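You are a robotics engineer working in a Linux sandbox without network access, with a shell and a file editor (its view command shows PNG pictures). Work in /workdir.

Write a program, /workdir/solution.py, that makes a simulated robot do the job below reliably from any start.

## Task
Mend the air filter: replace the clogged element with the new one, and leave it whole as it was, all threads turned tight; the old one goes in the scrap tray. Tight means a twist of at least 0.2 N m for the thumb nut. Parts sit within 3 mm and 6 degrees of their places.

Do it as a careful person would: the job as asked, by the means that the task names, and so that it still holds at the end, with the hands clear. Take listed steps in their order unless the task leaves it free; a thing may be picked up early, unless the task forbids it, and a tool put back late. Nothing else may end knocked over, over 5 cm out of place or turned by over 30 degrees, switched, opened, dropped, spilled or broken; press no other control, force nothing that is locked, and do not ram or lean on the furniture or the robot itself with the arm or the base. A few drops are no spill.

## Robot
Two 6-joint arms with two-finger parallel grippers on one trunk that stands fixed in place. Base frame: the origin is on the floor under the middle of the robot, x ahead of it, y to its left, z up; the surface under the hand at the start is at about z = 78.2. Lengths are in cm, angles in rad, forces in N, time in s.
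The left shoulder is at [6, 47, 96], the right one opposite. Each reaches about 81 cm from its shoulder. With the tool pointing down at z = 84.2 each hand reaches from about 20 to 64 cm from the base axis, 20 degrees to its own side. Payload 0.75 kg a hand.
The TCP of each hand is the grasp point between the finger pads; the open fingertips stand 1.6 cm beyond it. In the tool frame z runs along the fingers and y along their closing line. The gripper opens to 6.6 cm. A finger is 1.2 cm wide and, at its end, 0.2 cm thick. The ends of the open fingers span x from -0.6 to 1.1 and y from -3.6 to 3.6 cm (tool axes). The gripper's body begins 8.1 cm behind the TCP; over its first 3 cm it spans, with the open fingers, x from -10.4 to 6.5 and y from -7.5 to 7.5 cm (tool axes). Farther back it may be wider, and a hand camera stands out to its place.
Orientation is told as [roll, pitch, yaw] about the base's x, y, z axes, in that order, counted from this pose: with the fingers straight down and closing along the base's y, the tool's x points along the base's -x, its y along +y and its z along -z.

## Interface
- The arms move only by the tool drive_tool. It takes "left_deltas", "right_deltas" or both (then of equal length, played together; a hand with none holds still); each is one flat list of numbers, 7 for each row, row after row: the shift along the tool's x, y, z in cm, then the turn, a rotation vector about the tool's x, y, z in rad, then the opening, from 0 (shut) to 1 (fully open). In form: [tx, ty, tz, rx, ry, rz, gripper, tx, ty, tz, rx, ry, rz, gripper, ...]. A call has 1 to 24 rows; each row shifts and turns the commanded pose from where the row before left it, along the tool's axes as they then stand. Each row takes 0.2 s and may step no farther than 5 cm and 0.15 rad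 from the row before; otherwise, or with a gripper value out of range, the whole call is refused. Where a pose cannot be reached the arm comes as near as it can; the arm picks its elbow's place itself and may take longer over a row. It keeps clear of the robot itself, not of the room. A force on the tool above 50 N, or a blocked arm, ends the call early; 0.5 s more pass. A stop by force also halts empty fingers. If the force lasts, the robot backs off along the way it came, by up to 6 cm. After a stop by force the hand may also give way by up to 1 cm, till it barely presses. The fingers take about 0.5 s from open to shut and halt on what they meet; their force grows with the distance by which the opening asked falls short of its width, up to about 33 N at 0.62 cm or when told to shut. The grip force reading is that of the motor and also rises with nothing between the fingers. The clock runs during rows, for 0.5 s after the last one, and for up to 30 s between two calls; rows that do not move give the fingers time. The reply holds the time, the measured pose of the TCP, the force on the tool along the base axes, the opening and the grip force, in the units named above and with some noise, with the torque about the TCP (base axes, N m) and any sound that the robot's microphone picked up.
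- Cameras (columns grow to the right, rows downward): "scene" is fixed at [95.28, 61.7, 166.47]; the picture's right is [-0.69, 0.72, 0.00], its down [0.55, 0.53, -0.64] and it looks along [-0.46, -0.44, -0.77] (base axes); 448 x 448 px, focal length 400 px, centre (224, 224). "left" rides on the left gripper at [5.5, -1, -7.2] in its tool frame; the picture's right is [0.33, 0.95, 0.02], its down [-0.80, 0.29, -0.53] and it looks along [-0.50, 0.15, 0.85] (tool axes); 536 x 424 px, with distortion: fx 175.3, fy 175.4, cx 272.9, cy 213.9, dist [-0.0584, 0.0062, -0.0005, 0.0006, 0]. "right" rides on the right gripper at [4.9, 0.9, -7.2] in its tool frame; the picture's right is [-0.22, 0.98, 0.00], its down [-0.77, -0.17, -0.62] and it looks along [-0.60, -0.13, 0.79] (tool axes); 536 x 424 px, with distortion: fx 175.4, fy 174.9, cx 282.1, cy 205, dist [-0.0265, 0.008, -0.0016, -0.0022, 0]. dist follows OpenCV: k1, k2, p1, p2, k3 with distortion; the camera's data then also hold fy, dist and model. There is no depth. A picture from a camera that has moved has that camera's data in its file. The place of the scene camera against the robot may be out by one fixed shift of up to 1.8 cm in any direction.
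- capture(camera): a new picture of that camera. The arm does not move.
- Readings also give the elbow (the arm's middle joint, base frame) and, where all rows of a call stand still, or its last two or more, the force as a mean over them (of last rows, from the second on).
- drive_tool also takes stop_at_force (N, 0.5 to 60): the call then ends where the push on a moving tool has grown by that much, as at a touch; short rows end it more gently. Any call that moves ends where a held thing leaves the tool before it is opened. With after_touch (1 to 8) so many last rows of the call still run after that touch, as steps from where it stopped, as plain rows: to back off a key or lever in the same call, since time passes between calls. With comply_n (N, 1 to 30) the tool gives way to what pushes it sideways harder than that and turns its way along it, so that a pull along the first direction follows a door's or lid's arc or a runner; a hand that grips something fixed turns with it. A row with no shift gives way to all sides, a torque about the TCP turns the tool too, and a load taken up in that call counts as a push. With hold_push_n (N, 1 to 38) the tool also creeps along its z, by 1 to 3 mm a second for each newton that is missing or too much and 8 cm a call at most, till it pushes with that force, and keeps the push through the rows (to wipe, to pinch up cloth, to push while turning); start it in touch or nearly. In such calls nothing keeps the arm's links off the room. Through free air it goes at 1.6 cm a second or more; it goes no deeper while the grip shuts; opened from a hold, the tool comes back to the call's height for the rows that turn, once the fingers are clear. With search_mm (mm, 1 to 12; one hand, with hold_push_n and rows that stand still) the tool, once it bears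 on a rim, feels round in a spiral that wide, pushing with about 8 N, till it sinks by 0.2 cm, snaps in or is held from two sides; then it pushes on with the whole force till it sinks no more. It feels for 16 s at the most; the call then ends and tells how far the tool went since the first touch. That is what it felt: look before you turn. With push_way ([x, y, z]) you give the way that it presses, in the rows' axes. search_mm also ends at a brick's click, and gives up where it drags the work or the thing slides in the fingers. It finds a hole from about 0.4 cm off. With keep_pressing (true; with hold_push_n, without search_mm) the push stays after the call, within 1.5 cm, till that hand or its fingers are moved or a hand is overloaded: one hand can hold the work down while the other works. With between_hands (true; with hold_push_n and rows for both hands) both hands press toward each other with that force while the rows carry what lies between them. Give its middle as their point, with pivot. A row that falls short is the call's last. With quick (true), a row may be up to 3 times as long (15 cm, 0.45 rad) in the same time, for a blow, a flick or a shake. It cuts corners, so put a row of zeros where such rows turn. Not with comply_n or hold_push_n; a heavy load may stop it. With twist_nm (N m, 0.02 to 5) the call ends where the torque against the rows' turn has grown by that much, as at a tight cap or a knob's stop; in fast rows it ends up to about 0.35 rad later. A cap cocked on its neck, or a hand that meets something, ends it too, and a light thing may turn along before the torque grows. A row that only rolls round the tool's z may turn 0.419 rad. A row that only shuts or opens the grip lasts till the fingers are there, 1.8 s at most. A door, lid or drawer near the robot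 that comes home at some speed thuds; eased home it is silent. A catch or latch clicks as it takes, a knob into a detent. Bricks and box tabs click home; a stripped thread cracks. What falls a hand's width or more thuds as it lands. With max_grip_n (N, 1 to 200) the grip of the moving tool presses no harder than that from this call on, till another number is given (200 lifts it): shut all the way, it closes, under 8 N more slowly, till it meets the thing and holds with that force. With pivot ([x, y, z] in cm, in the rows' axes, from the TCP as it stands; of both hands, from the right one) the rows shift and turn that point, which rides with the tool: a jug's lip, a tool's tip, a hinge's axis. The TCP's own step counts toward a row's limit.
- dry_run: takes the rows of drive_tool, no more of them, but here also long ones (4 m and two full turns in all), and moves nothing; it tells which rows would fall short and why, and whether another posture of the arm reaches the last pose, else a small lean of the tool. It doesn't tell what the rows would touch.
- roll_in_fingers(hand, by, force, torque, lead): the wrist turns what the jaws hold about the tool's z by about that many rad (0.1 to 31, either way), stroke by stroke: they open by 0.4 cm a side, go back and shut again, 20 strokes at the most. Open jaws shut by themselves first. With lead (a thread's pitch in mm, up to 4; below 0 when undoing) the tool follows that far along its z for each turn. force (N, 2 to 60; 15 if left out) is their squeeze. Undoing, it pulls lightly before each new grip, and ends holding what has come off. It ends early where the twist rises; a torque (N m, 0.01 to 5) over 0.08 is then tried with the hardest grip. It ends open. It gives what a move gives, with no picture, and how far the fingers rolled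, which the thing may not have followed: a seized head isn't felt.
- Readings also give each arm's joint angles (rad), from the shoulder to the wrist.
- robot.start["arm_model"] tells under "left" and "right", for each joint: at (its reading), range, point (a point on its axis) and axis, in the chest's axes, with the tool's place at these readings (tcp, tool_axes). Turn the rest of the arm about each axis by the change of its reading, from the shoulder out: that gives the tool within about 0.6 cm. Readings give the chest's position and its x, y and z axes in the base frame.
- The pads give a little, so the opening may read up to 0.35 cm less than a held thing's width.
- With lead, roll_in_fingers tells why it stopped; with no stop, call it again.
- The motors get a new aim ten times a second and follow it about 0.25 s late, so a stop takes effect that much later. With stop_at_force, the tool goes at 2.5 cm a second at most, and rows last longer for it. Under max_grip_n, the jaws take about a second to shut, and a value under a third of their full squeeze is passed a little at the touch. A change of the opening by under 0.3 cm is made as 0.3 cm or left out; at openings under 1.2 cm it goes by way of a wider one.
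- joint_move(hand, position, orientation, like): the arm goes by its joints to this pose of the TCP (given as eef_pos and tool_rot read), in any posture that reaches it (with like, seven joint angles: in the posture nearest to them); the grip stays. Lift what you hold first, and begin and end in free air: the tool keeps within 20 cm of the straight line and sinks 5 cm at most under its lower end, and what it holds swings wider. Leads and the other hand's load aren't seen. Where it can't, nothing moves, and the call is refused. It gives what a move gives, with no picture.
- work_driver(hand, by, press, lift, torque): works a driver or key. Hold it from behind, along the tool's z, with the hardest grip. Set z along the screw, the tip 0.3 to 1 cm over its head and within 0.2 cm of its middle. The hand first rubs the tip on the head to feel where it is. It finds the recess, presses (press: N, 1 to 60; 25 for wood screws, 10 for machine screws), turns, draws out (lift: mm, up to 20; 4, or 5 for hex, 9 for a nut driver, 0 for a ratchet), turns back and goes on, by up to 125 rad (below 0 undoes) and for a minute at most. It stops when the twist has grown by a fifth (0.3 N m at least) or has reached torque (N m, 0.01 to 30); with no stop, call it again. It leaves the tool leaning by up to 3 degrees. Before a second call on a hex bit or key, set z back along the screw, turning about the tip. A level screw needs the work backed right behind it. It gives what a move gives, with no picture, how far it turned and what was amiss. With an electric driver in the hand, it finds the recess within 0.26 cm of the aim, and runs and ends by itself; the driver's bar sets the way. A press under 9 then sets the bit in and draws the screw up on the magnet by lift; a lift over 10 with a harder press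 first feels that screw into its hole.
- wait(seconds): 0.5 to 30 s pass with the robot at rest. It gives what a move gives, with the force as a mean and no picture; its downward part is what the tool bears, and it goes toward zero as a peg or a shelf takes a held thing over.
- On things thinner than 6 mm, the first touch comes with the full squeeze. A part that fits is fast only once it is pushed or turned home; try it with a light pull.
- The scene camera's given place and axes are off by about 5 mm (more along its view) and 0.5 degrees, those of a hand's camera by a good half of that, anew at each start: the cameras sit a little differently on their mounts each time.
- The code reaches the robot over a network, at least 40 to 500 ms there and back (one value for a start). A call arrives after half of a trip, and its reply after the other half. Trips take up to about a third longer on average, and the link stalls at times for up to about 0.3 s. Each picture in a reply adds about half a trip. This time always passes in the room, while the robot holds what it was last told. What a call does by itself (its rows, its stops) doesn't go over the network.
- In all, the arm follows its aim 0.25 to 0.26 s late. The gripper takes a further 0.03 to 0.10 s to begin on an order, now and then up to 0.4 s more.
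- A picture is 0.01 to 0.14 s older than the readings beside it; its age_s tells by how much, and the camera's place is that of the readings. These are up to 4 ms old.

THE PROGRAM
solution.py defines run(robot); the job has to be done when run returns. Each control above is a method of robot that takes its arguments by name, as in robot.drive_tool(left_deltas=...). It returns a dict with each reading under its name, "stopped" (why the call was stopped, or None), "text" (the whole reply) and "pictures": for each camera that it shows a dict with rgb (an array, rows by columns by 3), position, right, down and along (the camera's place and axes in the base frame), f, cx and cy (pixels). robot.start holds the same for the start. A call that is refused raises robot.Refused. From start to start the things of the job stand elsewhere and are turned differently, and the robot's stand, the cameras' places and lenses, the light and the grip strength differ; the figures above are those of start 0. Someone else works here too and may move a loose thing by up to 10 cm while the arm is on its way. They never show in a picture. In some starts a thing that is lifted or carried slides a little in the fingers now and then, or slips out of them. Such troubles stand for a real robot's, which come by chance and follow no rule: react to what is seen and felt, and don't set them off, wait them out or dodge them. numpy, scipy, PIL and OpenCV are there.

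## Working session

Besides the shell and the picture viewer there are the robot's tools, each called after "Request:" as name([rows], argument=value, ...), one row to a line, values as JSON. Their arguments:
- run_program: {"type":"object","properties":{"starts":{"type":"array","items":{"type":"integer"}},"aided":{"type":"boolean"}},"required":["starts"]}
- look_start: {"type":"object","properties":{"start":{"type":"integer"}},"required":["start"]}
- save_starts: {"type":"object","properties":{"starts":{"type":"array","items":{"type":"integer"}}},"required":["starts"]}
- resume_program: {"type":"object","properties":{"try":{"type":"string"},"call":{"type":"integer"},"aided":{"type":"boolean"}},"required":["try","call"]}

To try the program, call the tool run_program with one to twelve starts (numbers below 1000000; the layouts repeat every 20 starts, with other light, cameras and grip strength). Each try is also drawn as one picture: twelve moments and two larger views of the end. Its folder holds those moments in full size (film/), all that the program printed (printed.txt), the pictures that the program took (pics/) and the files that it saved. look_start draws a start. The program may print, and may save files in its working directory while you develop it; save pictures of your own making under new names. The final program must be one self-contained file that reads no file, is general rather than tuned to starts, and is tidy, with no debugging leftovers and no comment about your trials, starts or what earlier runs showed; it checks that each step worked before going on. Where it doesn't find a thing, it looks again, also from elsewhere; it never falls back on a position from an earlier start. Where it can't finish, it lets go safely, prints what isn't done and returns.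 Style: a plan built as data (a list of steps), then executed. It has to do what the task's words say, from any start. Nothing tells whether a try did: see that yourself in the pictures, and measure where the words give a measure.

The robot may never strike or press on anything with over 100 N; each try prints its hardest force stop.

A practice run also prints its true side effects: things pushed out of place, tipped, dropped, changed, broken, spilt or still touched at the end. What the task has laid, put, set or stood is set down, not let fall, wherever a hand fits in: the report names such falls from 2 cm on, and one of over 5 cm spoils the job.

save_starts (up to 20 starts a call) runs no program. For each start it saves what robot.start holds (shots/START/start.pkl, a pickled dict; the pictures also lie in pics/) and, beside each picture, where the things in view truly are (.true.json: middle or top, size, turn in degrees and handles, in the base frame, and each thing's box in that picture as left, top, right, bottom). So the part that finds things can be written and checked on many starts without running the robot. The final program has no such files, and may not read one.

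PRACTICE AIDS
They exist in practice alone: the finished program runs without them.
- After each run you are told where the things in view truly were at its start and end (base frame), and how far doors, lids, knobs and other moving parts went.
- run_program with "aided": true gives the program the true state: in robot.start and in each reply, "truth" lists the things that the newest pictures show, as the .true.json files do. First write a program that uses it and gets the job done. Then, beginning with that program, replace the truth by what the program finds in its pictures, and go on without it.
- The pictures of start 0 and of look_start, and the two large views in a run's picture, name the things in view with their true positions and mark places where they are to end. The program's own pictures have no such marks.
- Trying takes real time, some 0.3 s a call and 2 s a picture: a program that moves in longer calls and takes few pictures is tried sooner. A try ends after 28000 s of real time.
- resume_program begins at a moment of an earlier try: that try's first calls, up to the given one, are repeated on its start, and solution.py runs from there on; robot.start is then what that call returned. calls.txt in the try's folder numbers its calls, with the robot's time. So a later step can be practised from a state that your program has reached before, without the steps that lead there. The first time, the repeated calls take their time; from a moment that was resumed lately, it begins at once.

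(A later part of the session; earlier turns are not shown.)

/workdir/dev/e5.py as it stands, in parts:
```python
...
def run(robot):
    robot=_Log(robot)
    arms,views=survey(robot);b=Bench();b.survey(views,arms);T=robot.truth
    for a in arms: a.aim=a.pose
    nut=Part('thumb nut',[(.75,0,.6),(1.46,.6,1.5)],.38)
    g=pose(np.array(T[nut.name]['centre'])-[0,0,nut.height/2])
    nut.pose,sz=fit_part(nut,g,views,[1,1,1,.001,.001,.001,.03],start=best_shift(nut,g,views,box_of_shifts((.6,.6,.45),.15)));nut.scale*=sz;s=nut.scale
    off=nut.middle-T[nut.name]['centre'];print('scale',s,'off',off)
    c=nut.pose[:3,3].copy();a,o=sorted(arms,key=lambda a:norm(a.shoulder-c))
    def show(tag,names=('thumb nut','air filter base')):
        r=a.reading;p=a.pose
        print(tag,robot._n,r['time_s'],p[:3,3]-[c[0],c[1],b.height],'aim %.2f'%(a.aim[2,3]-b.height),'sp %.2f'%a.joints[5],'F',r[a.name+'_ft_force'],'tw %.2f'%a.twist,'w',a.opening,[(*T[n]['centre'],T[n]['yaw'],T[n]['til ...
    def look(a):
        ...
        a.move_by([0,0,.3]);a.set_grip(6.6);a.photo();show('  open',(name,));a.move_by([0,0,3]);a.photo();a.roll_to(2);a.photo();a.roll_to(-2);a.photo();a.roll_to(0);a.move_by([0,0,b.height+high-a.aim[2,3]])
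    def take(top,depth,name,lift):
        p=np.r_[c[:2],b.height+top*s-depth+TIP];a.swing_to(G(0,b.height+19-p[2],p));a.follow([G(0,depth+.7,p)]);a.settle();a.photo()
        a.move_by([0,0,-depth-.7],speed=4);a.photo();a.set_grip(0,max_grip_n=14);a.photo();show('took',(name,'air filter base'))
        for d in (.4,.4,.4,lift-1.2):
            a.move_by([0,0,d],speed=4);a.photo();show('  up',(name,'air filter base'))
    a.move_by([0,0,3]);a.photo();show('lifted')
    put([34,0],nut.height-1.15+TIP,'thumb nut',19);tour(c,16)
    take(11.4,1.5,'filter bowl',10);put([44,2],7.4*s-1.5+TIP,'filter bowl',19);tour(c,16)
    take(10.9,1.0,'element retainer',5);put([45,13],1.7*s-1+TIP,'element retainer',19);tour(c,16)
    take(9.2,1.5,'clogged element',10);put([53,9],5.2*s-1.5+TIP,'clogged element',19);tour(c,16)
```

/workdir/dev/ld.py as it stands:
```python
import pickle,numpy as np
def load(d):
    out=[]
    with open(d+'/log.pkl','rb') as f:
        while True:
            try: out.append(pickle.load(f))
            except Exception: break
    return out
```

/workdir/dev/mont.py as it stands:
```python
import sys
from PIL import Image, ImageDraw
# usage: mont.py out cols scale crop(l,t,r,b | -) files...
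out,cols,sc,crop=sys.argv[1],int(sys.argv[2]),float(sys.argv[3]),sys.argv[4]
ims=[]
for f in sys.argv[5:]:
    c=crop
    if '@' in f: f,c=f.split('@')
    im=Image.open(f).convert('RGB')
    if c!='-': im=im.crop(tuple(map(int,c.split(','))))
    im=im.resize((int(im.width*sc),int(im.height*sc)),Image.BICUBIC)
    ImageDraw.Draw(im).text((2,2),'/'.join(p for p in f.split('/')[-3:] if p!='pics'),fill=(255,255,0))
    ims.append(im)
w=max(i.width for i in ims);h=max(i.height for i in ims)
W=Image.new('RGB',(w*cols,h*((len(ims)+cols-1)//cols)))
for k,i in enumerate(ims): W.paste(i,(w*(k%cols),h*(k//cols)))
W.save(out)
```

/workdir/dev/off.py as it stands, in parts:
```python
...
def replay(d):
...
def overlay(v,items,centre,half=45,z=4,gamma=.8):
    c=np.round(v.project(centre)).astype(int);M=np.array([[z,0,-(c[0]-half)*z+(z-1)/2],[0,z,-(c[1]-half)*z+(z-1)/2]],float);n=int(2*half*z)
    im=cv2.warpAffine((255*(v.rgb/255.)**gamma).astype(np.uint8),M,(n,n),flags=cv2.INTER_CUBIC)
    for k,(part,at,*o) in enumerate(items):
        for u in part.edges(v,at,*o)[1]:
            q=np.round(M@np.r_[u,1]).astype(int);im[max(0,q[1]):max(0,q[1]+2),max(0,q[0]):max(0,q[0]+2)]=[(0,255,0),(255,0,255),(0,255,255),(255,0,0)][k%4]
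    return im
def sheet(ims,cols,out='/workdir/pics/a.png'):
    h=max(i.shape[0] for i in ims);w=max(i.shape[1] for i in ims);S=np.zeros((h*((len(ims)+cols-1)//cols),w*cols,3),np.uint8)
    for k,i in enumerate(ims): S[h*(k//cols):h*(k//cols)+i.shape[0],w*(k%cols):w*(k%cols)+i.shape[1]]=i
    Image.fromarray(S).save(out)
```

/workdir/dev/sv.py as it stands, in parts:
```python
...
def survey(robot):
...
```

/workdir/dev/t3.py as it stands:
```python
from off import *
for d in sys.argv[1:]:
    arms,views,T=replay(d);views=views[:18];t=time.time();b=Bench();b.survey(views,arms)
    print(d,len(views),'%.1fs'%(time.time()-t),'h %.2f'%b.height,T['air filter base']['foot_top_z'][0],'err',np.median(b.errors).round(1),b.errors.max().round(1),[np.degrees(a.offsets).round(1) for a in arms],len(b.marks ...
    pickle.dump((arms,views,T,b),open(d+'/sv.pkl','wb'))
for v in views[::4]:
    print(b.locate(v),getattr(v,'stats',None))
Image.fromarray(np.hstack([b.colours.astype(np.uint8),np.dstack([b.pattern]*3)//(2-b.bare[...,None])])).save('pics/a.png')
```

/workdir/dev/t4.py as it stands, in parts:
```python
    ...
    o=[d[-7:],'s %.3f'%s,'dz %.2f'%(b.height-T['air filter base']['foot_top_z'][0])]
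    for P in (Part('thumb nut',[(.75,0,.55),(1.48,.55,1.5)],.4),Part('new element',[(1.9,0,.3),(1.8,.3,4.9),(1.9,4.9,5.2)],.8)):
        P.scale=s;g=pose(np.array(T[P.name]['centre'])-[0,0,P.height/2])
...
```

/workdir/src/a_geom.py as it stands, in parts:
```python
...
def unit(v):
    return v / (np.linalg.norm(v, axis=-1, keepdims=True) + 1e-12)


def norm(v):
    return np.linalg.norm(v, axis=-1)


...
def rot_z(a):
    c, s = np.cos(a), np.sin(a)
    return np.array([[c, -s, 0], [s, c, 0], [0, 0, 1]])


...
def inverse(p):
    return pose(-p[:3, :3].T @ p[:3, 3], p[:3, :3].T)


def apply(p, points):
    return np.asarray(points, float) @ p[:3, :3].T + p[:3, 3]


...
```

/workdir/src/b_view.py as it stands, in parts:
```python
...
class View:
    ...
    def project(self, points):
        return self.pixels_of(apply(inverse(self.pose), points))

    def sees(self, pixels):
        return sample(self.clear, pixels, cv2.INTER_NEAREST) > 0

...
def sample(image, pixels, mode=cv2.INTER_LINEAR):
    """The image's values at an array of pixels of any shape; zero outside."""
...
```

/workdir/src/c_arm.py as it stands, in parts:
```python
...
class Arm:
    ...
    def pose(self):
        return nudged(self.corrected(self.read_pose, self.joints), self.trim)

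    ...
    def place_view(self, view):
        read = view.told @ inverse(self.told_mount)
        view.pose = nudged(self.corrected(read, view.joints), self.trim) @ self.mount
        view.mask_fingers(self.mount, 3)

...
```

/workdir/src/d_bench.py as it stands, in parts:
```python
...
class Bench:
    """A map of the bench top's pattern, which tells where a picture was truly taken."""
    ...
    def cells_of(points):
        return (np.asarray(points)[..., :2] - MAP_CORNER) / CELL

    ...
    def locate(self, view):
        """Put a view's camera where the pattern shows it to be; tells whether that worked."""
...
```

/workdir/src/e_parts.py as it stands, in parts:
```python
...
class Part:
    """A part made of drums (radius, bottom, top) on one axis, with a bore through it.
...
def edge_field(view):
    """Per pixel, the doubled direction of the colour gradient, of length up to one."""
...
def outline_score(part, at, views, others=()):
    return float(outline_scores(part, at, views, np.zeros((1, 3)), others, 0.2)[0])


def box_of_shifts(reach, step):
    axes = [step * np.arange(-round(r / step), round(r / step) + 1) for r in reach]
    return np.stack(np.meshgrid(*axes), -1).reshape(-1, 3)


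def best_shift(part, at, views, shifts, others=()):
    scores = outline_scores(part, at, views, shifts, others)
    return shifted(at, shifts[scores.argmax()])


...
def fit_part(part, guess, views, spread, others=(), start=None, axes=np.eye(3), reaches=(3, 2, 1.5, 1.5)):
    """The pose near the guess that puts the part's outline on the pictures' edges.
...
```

```bash
cd /workdir && python3 dev/t3.py runs/010_start25 | head -1 | cut -c1-100; cat > dev/t5.py <<'EOF'
from off import *
d=sys.argv[1];arms,views,T=replay(d);b=Bench();b.survey(views[:18],arms)
for v in views[18:]:
    v.arm.place_view(v);v.ok=b.locate(v)
pickle.dump((arms,views,T,b),open(d+'/all.pkl','wb'))
print([(v.call,v.ok,v.stats[1],round(float(norm(v.stats[2][:3])),2)) for v in views[18:] if hasattr(v,'stats')][-75:])
EOF
python3 dev/t5.py runs/010_start25; cat > dev/t6.py <<'EOF'
from off import *
arms,views,T,b=pickle.load(open('runs/010_start25/all.pkl','rb'));V={v.call:v for v in views}
c=np.array([34.44,11.2,b.height]);ims=[]
for calls,hh in (((201,204,207,210),9),((251,254,257,260),9),((299,302,305,308),8),((348,351,354,357),7)):
    for n in calls:
        v=V[min(k for k in V if k>=n)];ims.append(overlay(v,[],c+[0,0,hh],66,3))
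sheet(ims,4)
EOF
python3 dev/t6.py
```

```text
runs/010_start25 18 8.5s h 78.52 78.6 err 1.5 3.3 [array([ 0.6, -0. , -0.6, -1.8,  0.7,  0. ]), arra
[(162, True, 189, 0.03), (164, True, 162, 0.08), (172, True, 199, 0.04), (174, True, 202, 0.08), (176, True, 209, 0.05), (178, True, 244, 0.03), (182, True, 45, 0.06), (184, True, 36, 0.06), (186, True, 32, 0.08), (188, True, 29, 0.1), (191, True, 37, 0.06), (193, True, 72, 0.07), (195, True, 50, 0.08), (197, True, 62, 0.06), (202, True, 44, 0.24), (205, True, 264, 0.04), (208, True, 191, 0.04), (211, True, 262, 0.02), (215, True, 220, 0.02), (217, True, 140, 0.03), (219, True, 139, 0.04), (221, True, 151, 0.02), (223, True, 156, 0.04), (225, True, 171, 0.03), (227, True, 424, 0.05), (231, True, 162, 0.06), (233, True, 151, 0.08), (235, True, 148, 0.07), (237, True, 148, 0.08), (240, True, 157, 0.08), (242, True, 255, 0.04), (244, True, 167, 0.04), (246, True, 200, 0.03), (251, True, 50, 0.24), (254, True, 246, 0.04), (257, True, 174, 0.02), (260, True, 230, 0.05), (263, True, 181, 0.03), (265, True, 138, 0.05), (267, True, 118, 0.05), (269, True, 137, 0.08), (271, True, 143, 0.04), (273, True, 156, 0.05), (275, True, 263, 0.04), (279, True, 46, 0.11), (281, True, 42, 0.12), (283, True, 32, 0.1), (285, True, 33, 0.08), (288, True, 42, 0.07), (290, True, 107, 0.07), (292, True, 79, 0.11), (294, True, 83, 0.08), (299, True, 32, 0.25), (302, True, 239, 0.06), (305, True, 169, 0.02), (308, True, 228, 0.03), (312, True, 138, 0.03), (314, True, 98, 0.04), (316, True, 98, 0.06), (318, True, 98, 0.08), (320, True, 101, 0.05), (322, True, 110, 0.06), (324, True, 349, 0.03), (328, True, 111, 0.08), (330, True, 101, 0.07), (332, True, 113, 0.07), (334, True, 110, 0.07), (337, True, 98, 0.07), (339, True, 175, 0.08), (341, True, 149, 0.07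), (343, True, 132, 0.06), (348, True, 36, 0.22), (351, True, 231, 0.06), (354, True, 174, 0.02), (357, True, 228, 0.03)]
```

View /workdir/pics/a.png

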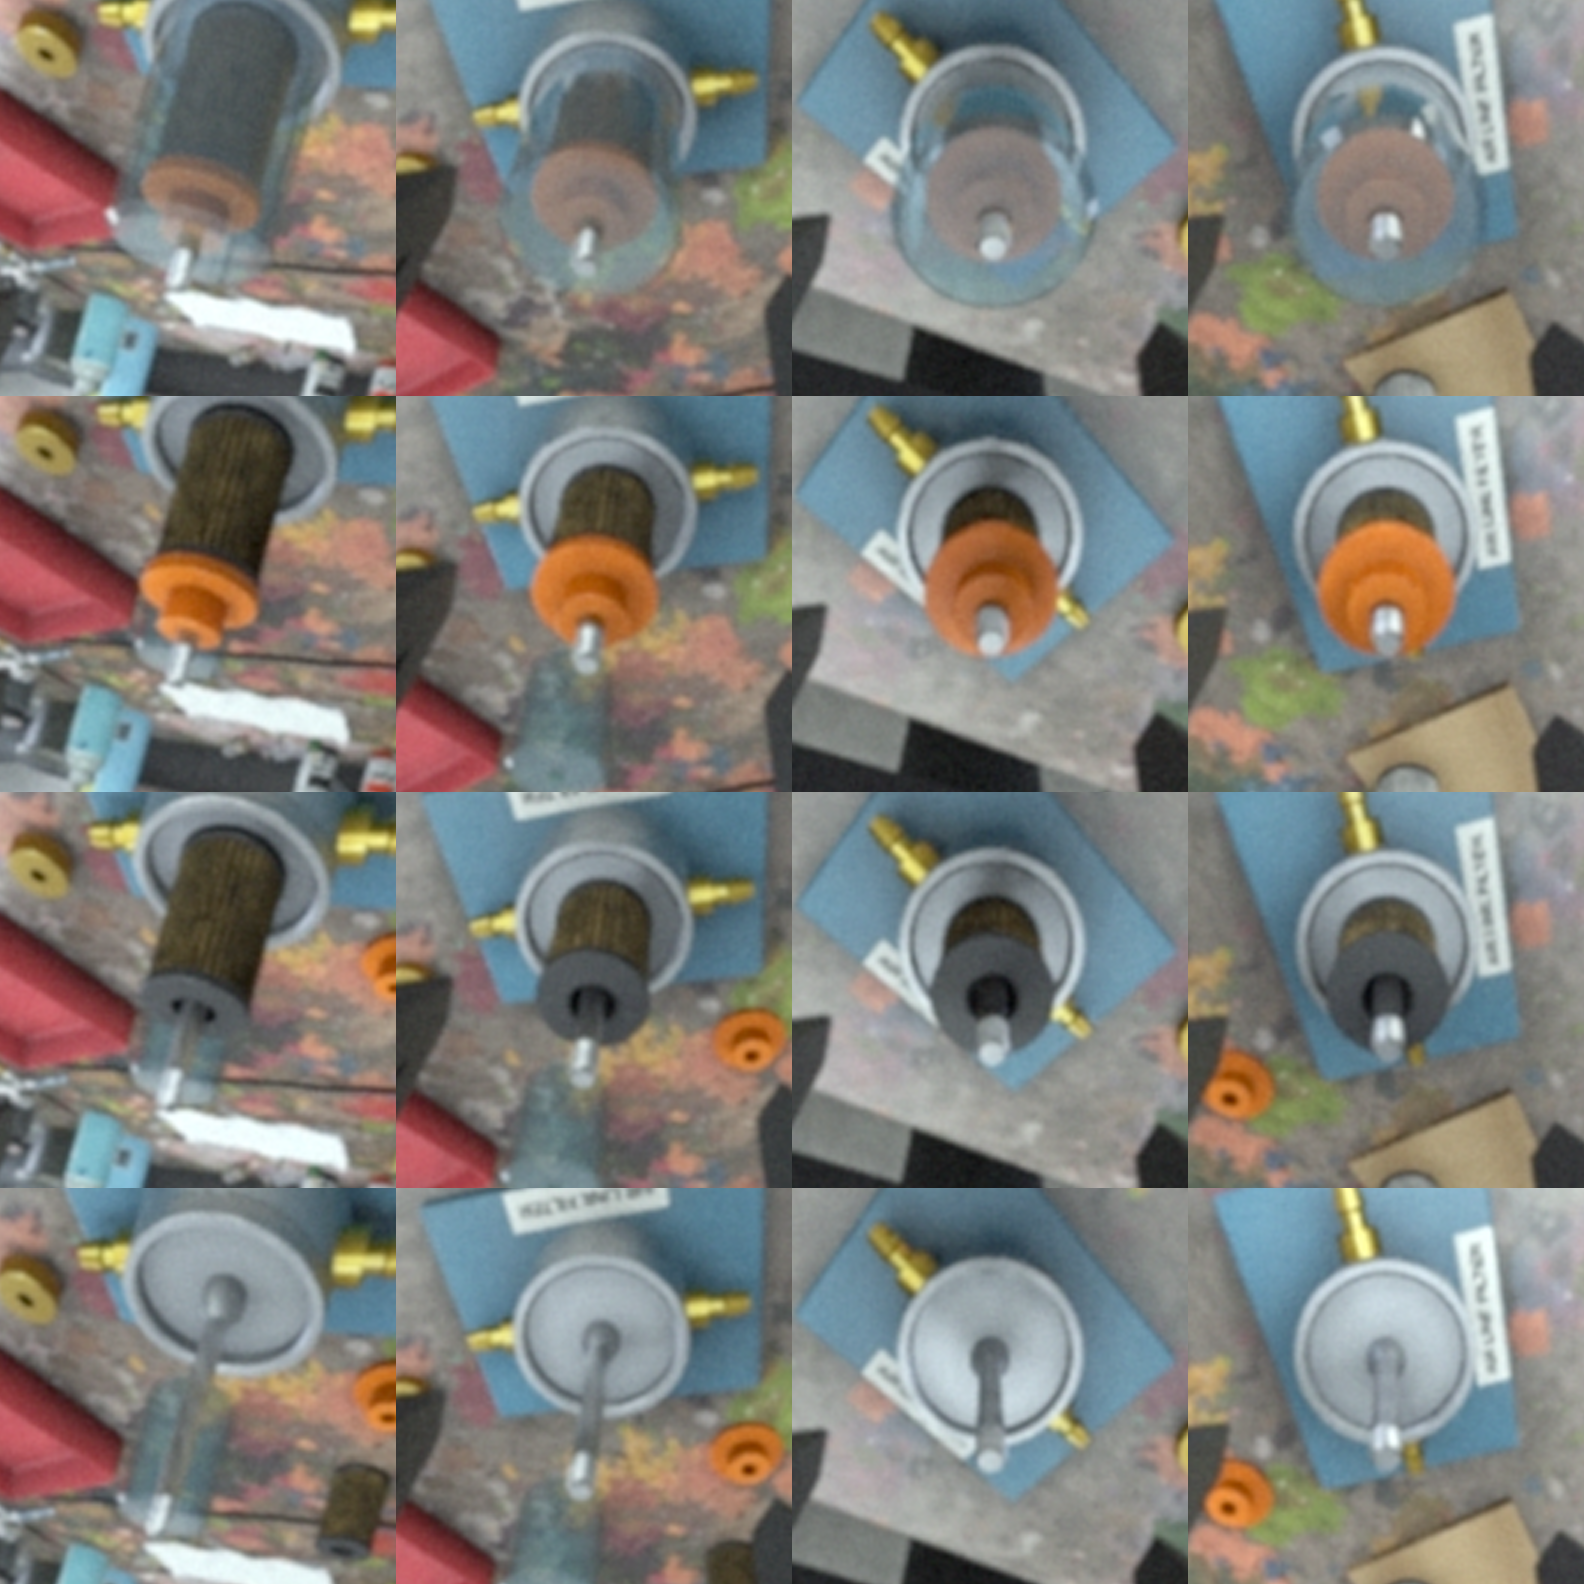

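```bash
cd /workdir && cat > dev/t6.py <<'EOF'
from off import *
arms,views,T,b=pickle.load(open('runs/010_start25/all.pkl','rb'));V={v.call:v for v in views}
ims=[]
for n in (178,182,275,279,324,328,227,231,240,242,244,246,219,195,292,341):
    v=V[n];tool=v.pose@inverse(v.arm.mount);ims.append(overlay(v,[],apply(tool,[0,0,2.5 if n not in (242,244,246,195,292,341) else 5.5]),80,2.5))
sheet(ims,4)
EOF
python3 dev/t6.py
```

```text
(no output)
```

View /workdir/pics/a.png

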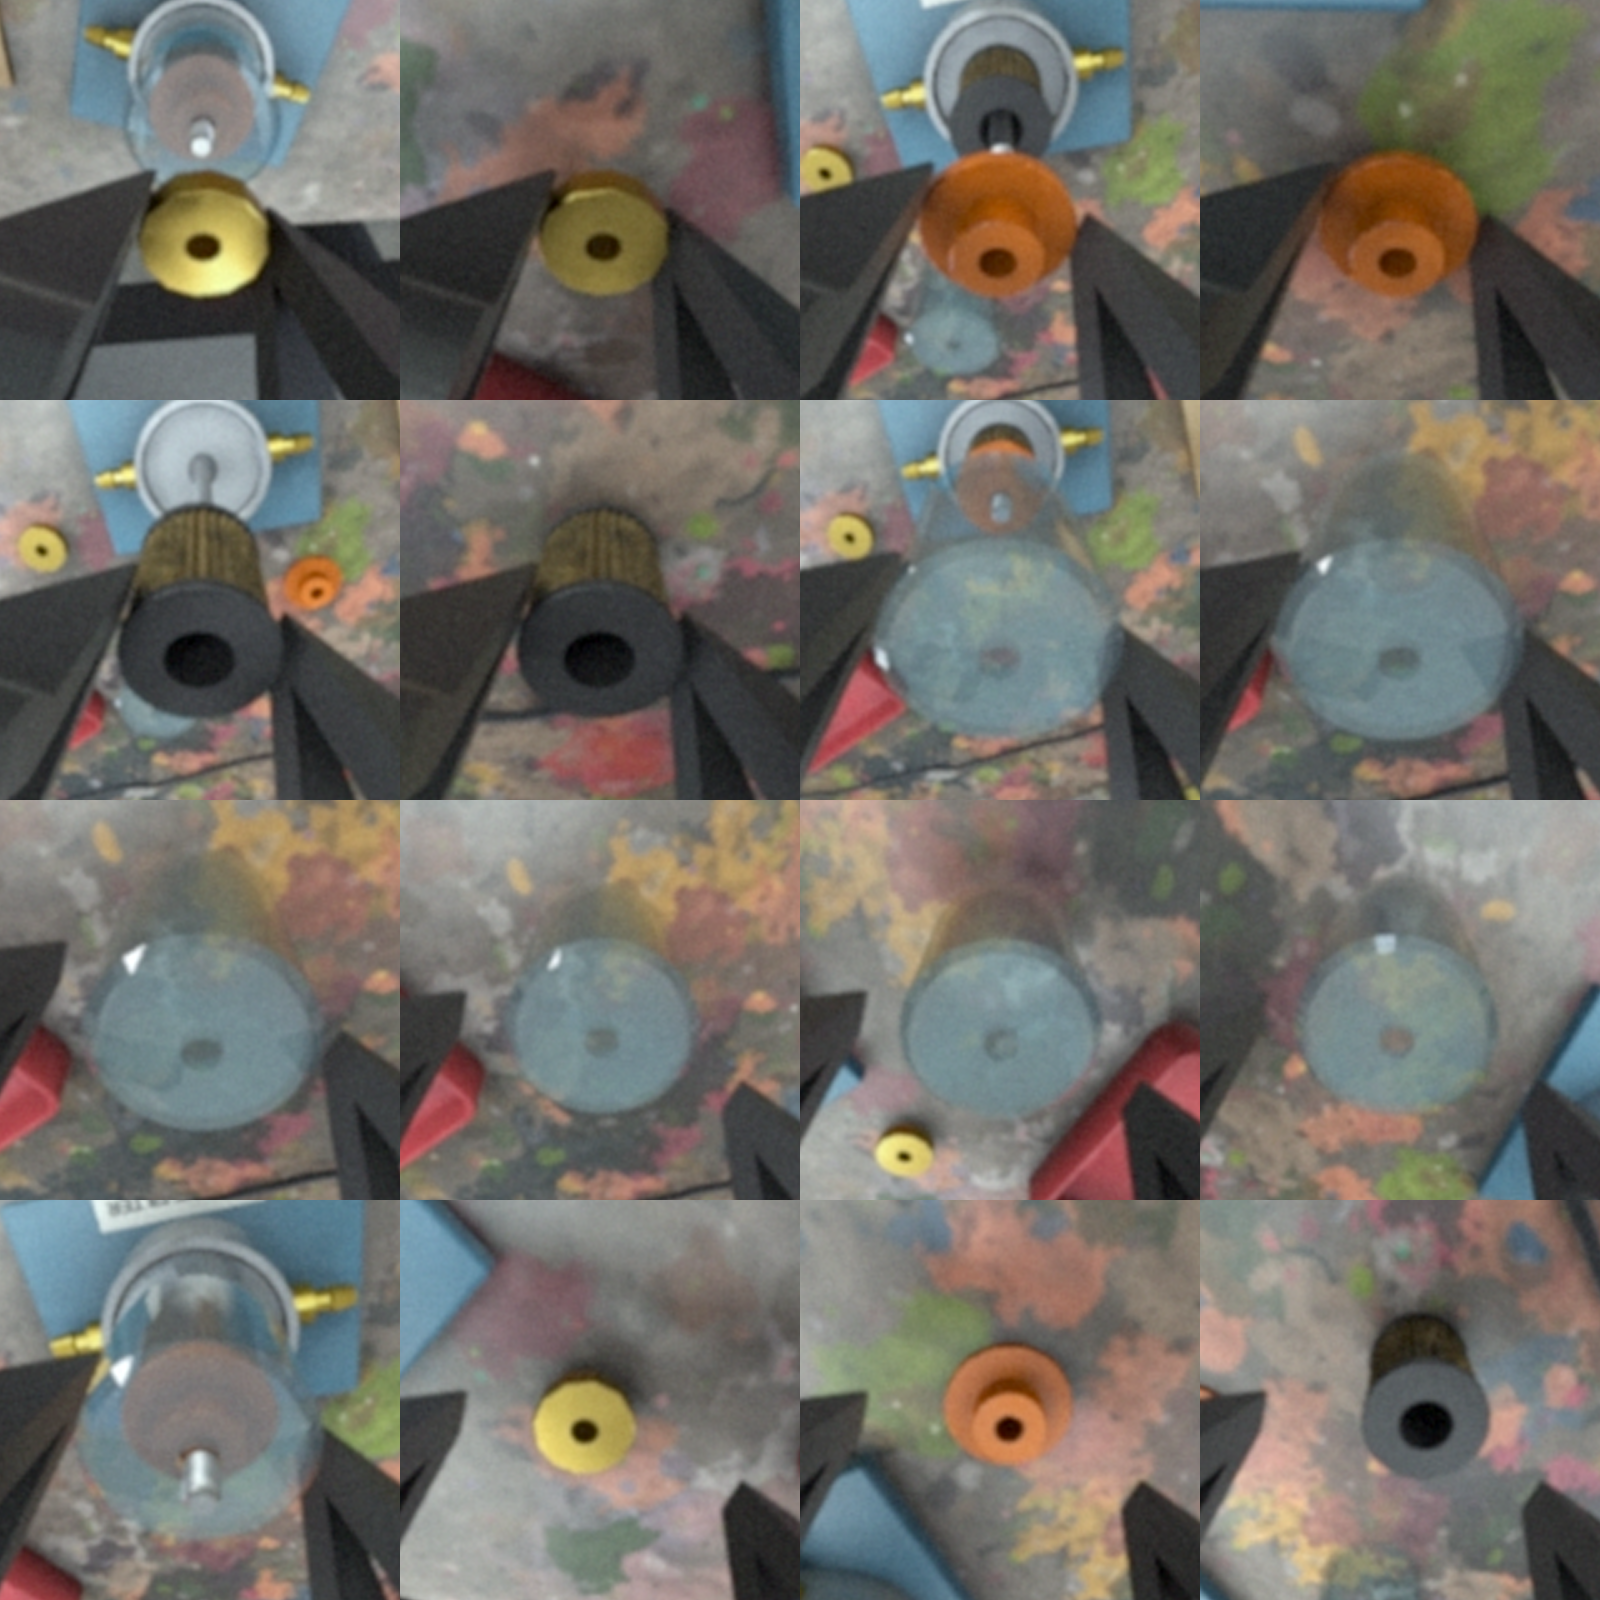

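```bash
cd /workdir && cat > dev/t7.py <<'EOF'
from off import *
ims=[]
for d in sorted(glob.glob('runs/00[67]_start*')):
    arms,views,T,b=pickle.load(open(d+'/sv.pkl','rb'));im=np.clip(b.colours*1.2,0,255).astype(np.uint8)
    cs=cv2.findContours(b.bare,cv2.RETR_LIST,cv2.CHAIN_APPROX_NONE)[0];cv2.drawContours(im,cs,-1,(0,255,0),1)
    for t in T.values():
        if 'size' in t and 'centre' in t and 'yaw' in t:
            p=np.array(t['centre'])+(np.array([[1,1,0],[1,-1,0],[-1,-1,0],[-1,1,0]])*t['size']/2)@rot_z(np.radians(t['yaw'] or 0)).T
            cv2.polylines(im,[b.cells_of(p).astype(np.int32)],True,(255,0,255),2)
    im=cv2.resize(im[::-1],None,fx=.55,fy=.55,interpolation=cv2.INTER_AREA);cv2.putText(im,d[-2:],(4,16),0,.6,(255,255,0));ims.append(im)
print(T['air filter leaflet'],T['scrap tray'],T['scrap'],T['new element'],sep='\n')
sheet(ims,6)
EOF
python3 dev/t7.py; python3 dev/mont.py pics/b.png 5 0.7 - shots/{0,1,2,3,4,6,7,8,9,10,11,12,13,14,15,16,17,18,19}/pics/000_scene.png
```

```text
{'name': 'air filter leaflet', 'centre': [44.0, 46.7, 92.7], 'size': [44.1, 20.2, 27.9], 'yaw': -85.0, 'tilt': 0, 'foot_top_z': [78.7, 106.6]}
{'name': 'scrap tray', 'centre': [46.0, -32.7, 80.2], 'size': [14.0, 11.6, 3.0], 'yaw': -89.0, 'tilt': 0, 'foot_top_z': [78.7, 81.7]}
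{'name': 'scrap', 'top': [46.0, -32.7, 79.1], 'size': [13.4, 11.0], 'yaw': -89.0}
{'name': 'new element', 'centre': [43.9, 13.2, 82.1], 'size': [3.7, 3.7, 5.0], 'yaw': -108.0, 'tilt': 0, 'foot_top_z': [79.6, 84.6]}
```

View /workdir/pics/a.png

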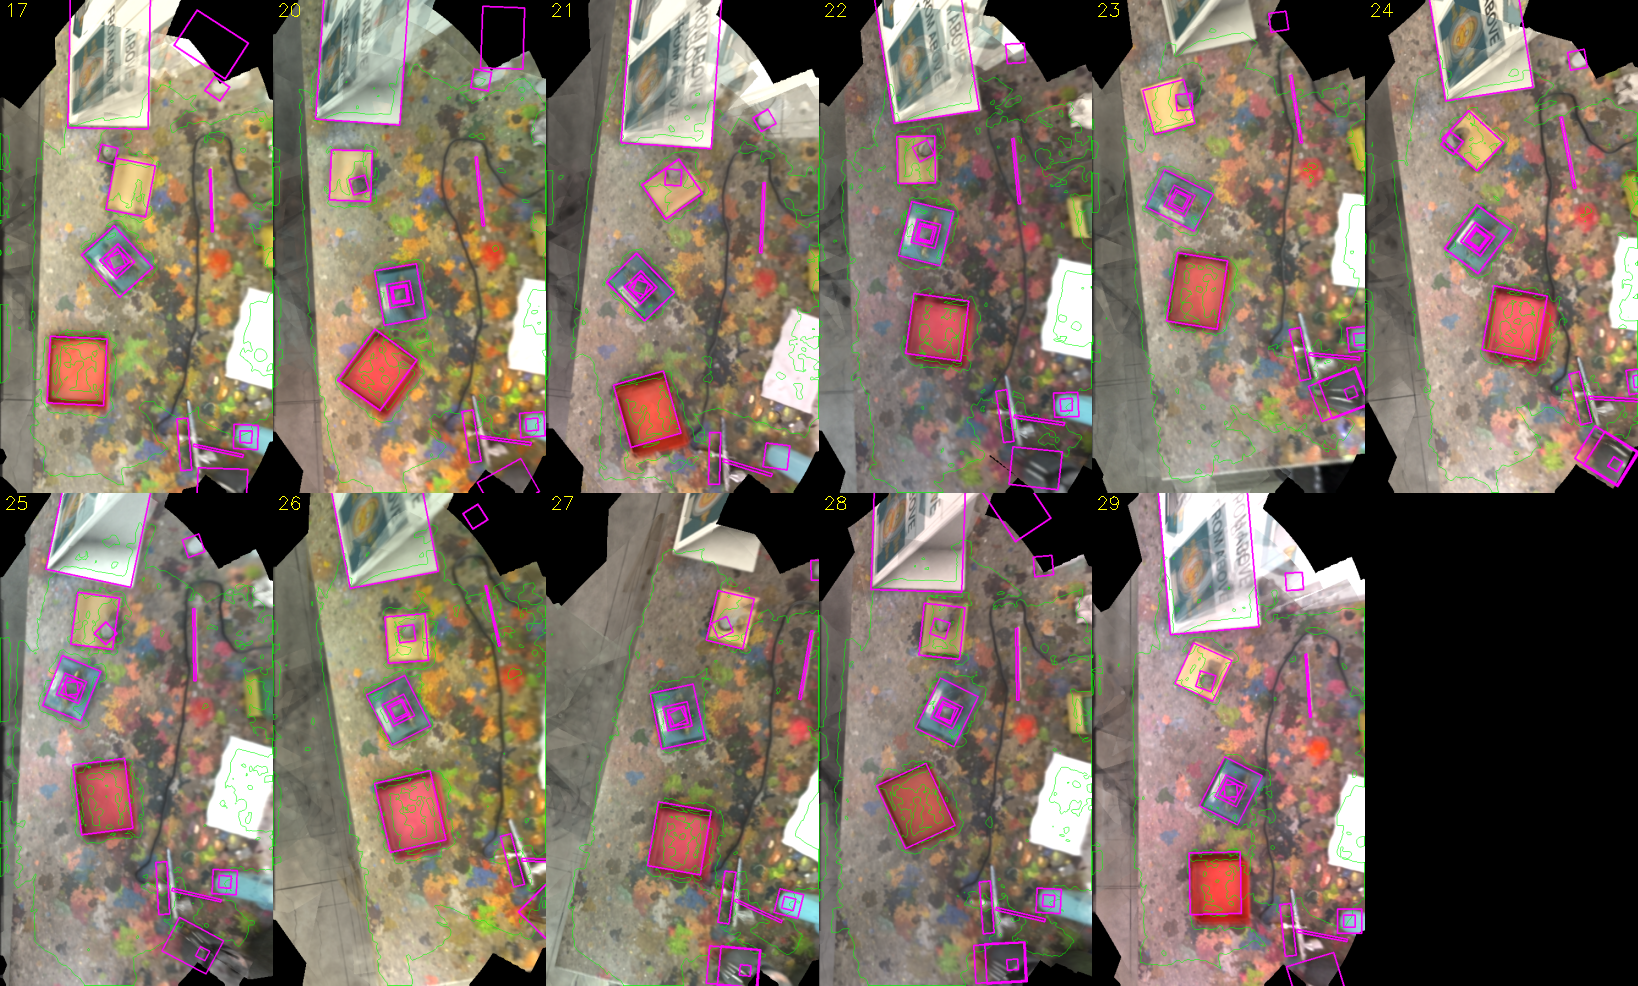

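View /workdir/pics/b.png

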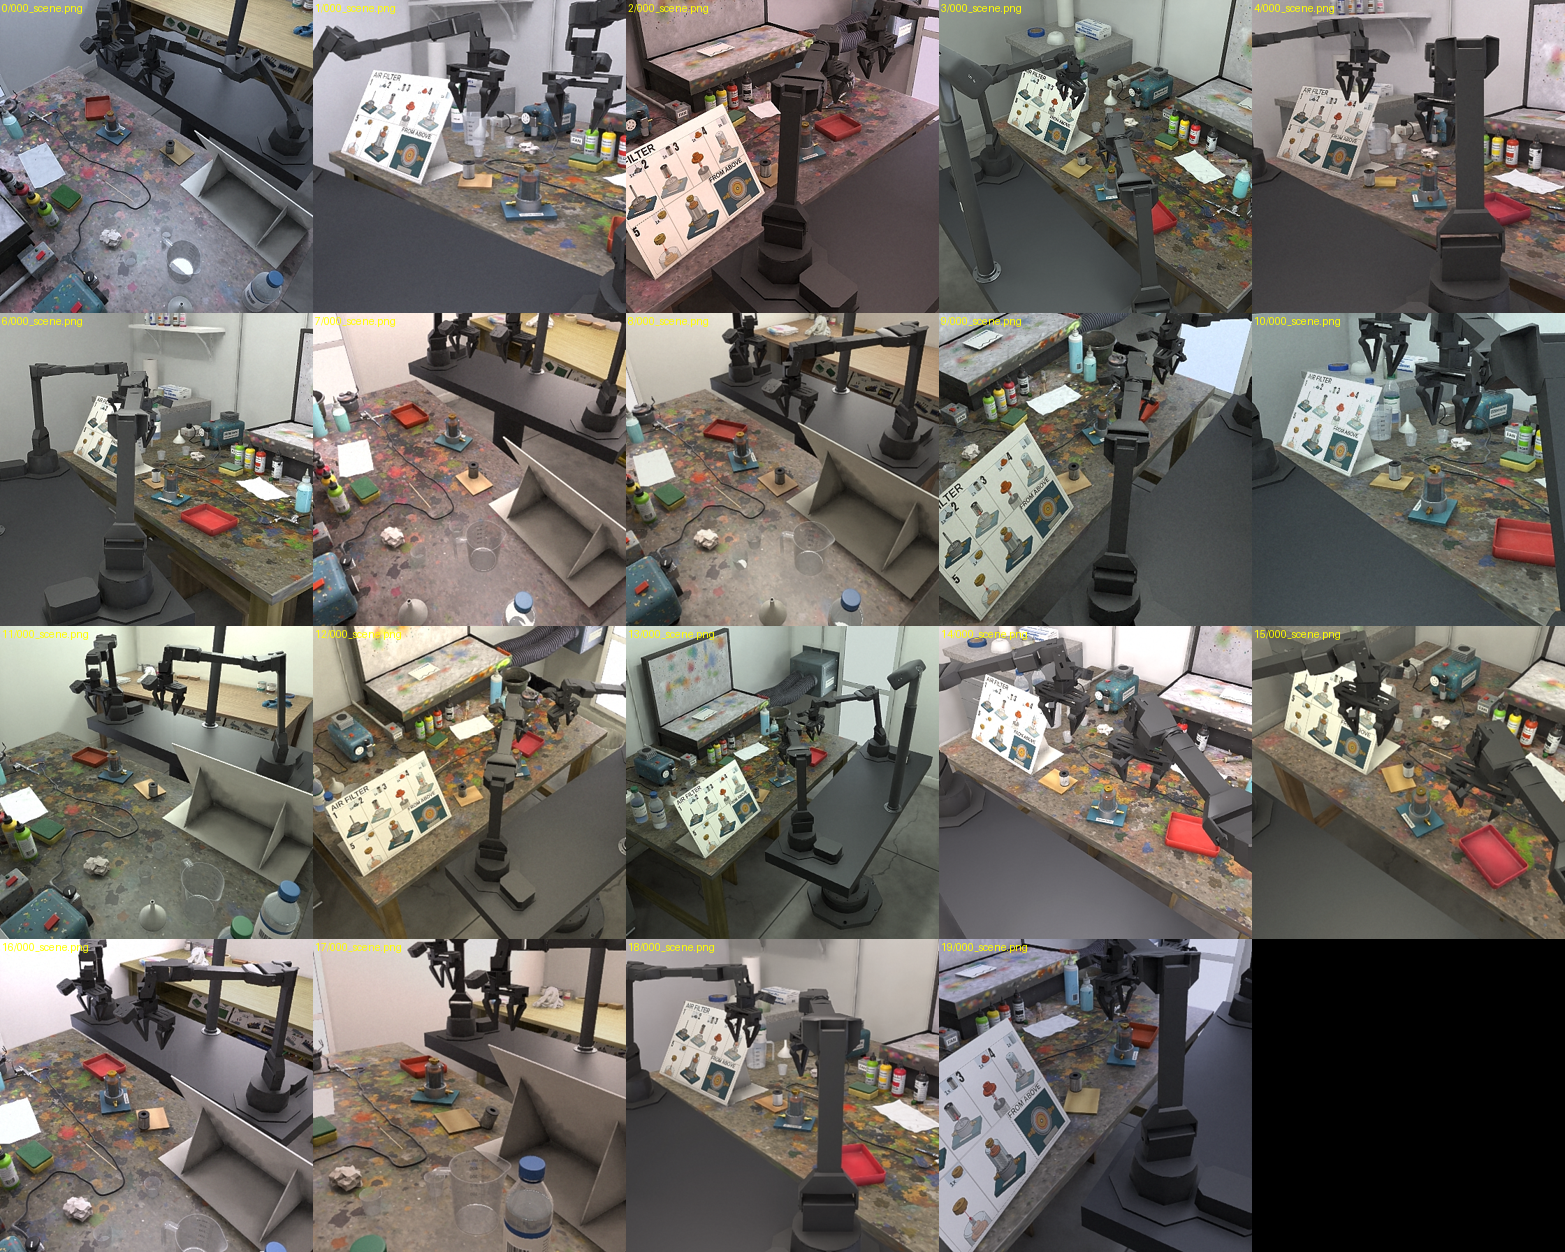

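```bash
cd /workdir && cat > dev/t8.py <<'EOF'
from off import *
from scipy.ndimage import maximum_filter
arms,views,T,b=pickle.load(open('runs/010_start25/all.pkl','rb'));V={v.call:v for v in views};s=.94
print({k:(T[k]['size'],T[k]['foot_top_z']) for k in ('air filter base','thumb nut','filter bowl','element retainer','clogged element')})
def ring_scores(c,vs,rs,zs):
    a=np.linspace(0,2*np.pi,48,endpoint=False);R,Z=np.meshgrid(rs,zs)
    P=np.stack([R[...,None]*np.cos(a),R[...,None]*np.sin(a),Z[...,None]+0*a],-1)*s+c;t=np.c_[-np.sin(a),np.cos(a),0*a];tot=0
    for v in vs:
        p=v.project(P);n=unit(v.project(P+.02*t)-p)[...,::-1]*[1,-1];f=sample(edge_field(v),p)
        tot=tot+np.clip(f[...,0]*(n[...,0]**2-n[...,1]**2)+f[...,1]*2*n[...,0]*n[...,1],0,1).mean(-1)
    return tot/len(vs)
def sharp(v):
    dx,dy=(cv2.Sobel(v.image,cv2.CV_32F,*o)/8 for o in ((1,0),(0,1)));xx,xy,yy=(dx*dx).sum(2),(dx*dy).sum(2),(dy*dy).sum(2)
    v.field=np.dstack([xx-yy,2*xy])*(v.clear/(cv2.dilate(xx+yy,np.ones((3,3)))+9))[...,None]
ims=[]
for name,part,calls,top in (('air filter base',Part('b',[(3.25,1.2,4.4),(.3,4,12.7)],0),(348,351,354,357,324),13.2),('thumb nut',Part('n',[(.75,0,.6),(1.46,.6,1.5)],.38),(191,193,195,197,202,251,299,348),2.2),('element retainer',Part('r',[(2,0,.4),(1.05,.4,1.7)],.4),(288,290,292,294,302,305,308,351),2.2),('clogged element',Part('e',[(1.9,0,5.2)],.8),(337,339,341,343,348),5.6),('filter bowl',Part('w',[(2.75,0,7.4)],.4),(240,242,244,246,254,302),8)):
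    vs=[V[k] for k in calls];g=pose(np.r_[np.array(T[name]['centre'])[:2]+[.14,-.42],b.height]);part.scale=s
    p,_=fit_part(part,g,vs,[1,1,.001,.001,.001,.001,.001],start=best_shift(part,g,vs,box_of_shifts((.5,.5,0),.07)));print(name,p[:3,3]-g[:3,3],outline_score(part,p,vs))
    for v in vs: sharp(v)
    rs,zs=np.arange(.1,3.7,.02),np.arange(-.3,top,.02);S=ring_scores(p[:3,3],vs,rs,zs)
    for v in vs: v.field=None
    pk=np.argwhere((S==maximum_filter(S,9)));pk=sorted(pk,key=lambda k:-S[tuple(k)])[:9];print('  ',[(round(rs[j],2).item(),round(zs[i],2).item(),round(S[i,j],2).item()) for i,j in pk])
    ims.append(cv2.resize(cv2.applyColorMap((255*S[::-1]/S.max()).astype(np.uint8),cv2.COLORMAP_TURBO)[...,::-1],None,fx=1.5,fy=1.5))
sheet(ims,5)
EOF
python3 dev/t8.py
```

```text
{'air filter base': ([12.2, 9.4, 12.0], [78.6, 90.6]), 'thumb nut': ([2.8, 2.8, 1.4], [78.6, 80.0]), 'filter bowl': ([5.3, 5.3, 7.0], [78.6, 85.6]), 'element retainer': ([3.8, 3.8, 1.6], [78.6, 80.2]), 'clogged element': ([3.6, 3.6, 4.9], [78.6, 83.5])}
air filter base [0.19 0.11 0.  ] 0.5006429036825767
   [(3.24, 4.58, 0.56), (2.92, 4.14, 0.45), (2.82, 4.44, 0.45), (3.14, 3.7, 0.44), (3.02, 5.02, 0.44), (2.68, 5.04, 0.38), (2.78, 3.72, 0.37), (0.9, 4.04, 0.36), (2.54, 4.16, 0.35)]
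thumb nut [-0.04  0.   -0.  ] 0.6524217133328977
   [(0.38, 1.52, 0.74), (1.48, 1.44, 0.62), (1.58, 0.82, 0.32), (1.66, 0.22, 0.31), (1.24, -0.12, 0.31), (1.42, 0.4, 0.29), (1.94, 0.56, 0.28), (0.74, 0.84, 0.25), (0.88, -0.18, 0.24)]
element retainer [-0.03 -0.01  0.  ] 0.7569583508887088
   [(0.4, 1.7, 0.74), (2.0, 0.46, 0.69), (1.08, 1.66, 0.57), (1.54, 1.16, 0.45), (1.1, 0.48, 0.36), (1.48, -0.2, 0.25), (0.66, 2.18, 0.24), (0.44, -0.12, 0.19), (2.66, 1.42, 0.18)]
clogged element [ 0.02  0.   -0.  ] 0.6986281809258432
   [(0.78, 5.22, 0.77), (1.9, 5.12, 0.59), (1.92, 0.04, 0.41), (0.58, 4.7, 0.31), (1.52, 3.88, 0.24), (2.16, 1.14, 0.22), (1.62, 4.28, 0.21), (1.86, 3.7, 0.21), (1.86, 3.42, 0.21)]
filter bowl [-0.19  0.1  -0.  ] 0.3221867128289194
   [(2.68, 7.34, 0.48), (2.46, 7.58, 0.37), (2.38, 7.32, 0.37), (0.5, 7.42, 0.36), (0.12, 7.78, 0.25), (1.86, 7.94, 0.22), (0.18, 6.8, 0.21), (2.34, 0.24, 0.21), (3.1, 7.9, 0.21)]
```

View /workdir/pics/a.png

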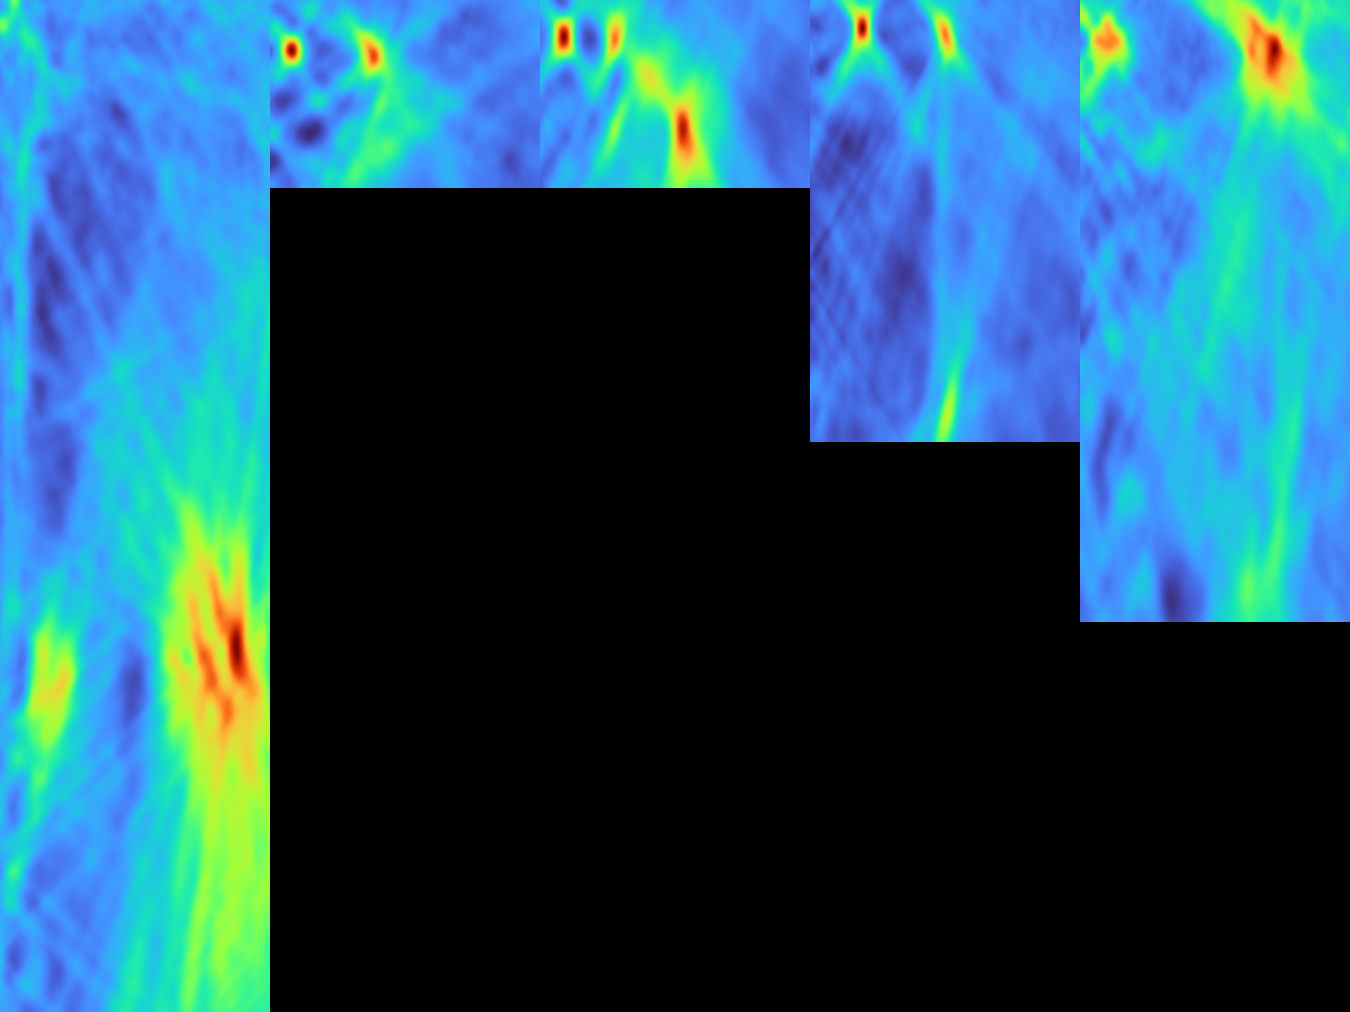

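```bash
cd /workdir && sed -i 's/    for v in vs: sharp(v)/    if name in ("air filter base","filter bowl"): p=shifted(g,[0,.02,0] if "base" in name else [-.07,.03,0])\n    for v in vs: sharp(v)/' dev/t8.py && python3 dev/t8.py | sed -n '3p;11p'; cat > dev/t6.py <<'EOF'
from off import *
arms,views,T,b=pickle.load(open('runs/010_start25/all.pkl','rb'));V={v.call:v for v in views}
ims=[]
def plane(c,vs,R=4,n=400):
    g=np.linspace(-R,R,n)*.94;P=np.stack(list(np.meshgrid(g,g))+[np.zeros((n,n))],-1)+c
    m=np.mean([sample(v.image,v.project(P)) for v in vs],0);m=np.clip((m-m.mean())*1.8+128,0,255).astype(np.uint8)
    for r in range(-3,4): m[n//2-3:n//2+3,int(n/2+r*n/2/R)]=(255,0,0)
    return m
c=np.array([34.44,11.2,b.height]);w=np.r_[np.array(T['filter bowl']['centre'])[:2]+[.07,-.39],b.height]
for k in (348,351,354,357): ims.append(plane(c+[0,0,4.5*.94],[V[k]]))
for k in (240,242,244,246): ims.append(plane(w+[0,0,7.4*.94],[V[k]]))
ims.append(plane(w+[0,0,7.4*.94],[V[k] for k in (240,242,244,246)]))
ims.append(plane(c+[0,0,11.4*.94],[V[k] for k in (205,208,211,215,217)]))
ims.append(plane(c+[0,0,12.8*.94],[V[k] for k in (205,208,211,215,217,254,257,260,302,305,308,351,354,357)],2))
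a2,v2,T2,b2=pickle.load(open('runs/007_start28/sv.pkl','rb'));t=T2['air filter leaflet'];R=rot_z(np.radians(t['yaw']));print(t)
X,Z=np.meshgrid(np.linspace(-20,20,400),np.linspace(20,-20,400));P=np.stack([X*0+t['size'][0]/2,X,Z],-1)@R.T+t['centre']
v=max(v2,key=lambda v:v.sees(v.project(P)).sum());m=sample(v.rgb,v.project(P)).copy();m[::50,::5]=(255,0,0);m[::5,::50]=(255,0,0);ims.append(m)
sheet(ims,4)
EOF
python3 dev/t6.py
```

```text
   [(3.4, 4.68, 0.66), (3.04, 4.5, 0.58), (0.78, 4.1, 0.56), (2.72, 4.26, 0.52), (2.8, 4.06, 0.51), (3.28, 3.8, 0.46), (2.96, 3.52, 0.43), (0.3, 12.76, 0.41), (2.84, 5.02, 0.4)]
   [(0.48, 7.38, 0.54), (2.54, 7.38, 0.49), (2.78, 7.16, 0.49), (2.46, 7.08, 0.41), (2.42, -0.06, 0.23), (0.12, 7.6, 0.23), (1.9, 7.8, 0.22), (0.14, 6.64, 0.22), (3.02, 7.9, 0.21)]Traceback (most recent call last):
  File "/workdir/dev/t6.py", line 14, in <module>
    ims.append(plane(c+[0,0,12.8*.94],[V[k] for k in (205,208,211,215,217,254,257,260,302,305,308,351,354,357)],2))
               ~~~~~^^^^^^^^^^^^^^^^^^^^^^^^^^^^^^^^^^^^^^^^^^^^^^^^^^^^^^^^^^^^^^^^^^^^^^^^^^^^^^^^^^^^^^^^^^^^^^
  File "/workdir/dev/t6.py", line 7, in plane
    for r in range(-3,4): m[n//2-3:n//2+3,int(n/2+r*n/2/R)]=(255,0,0)
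                          ~^^^^^^^^^^^^^^^^^^^^^^^^^^^^^^^^
IndexError: index 400 is out of bounds for axis 1 with size 400
```

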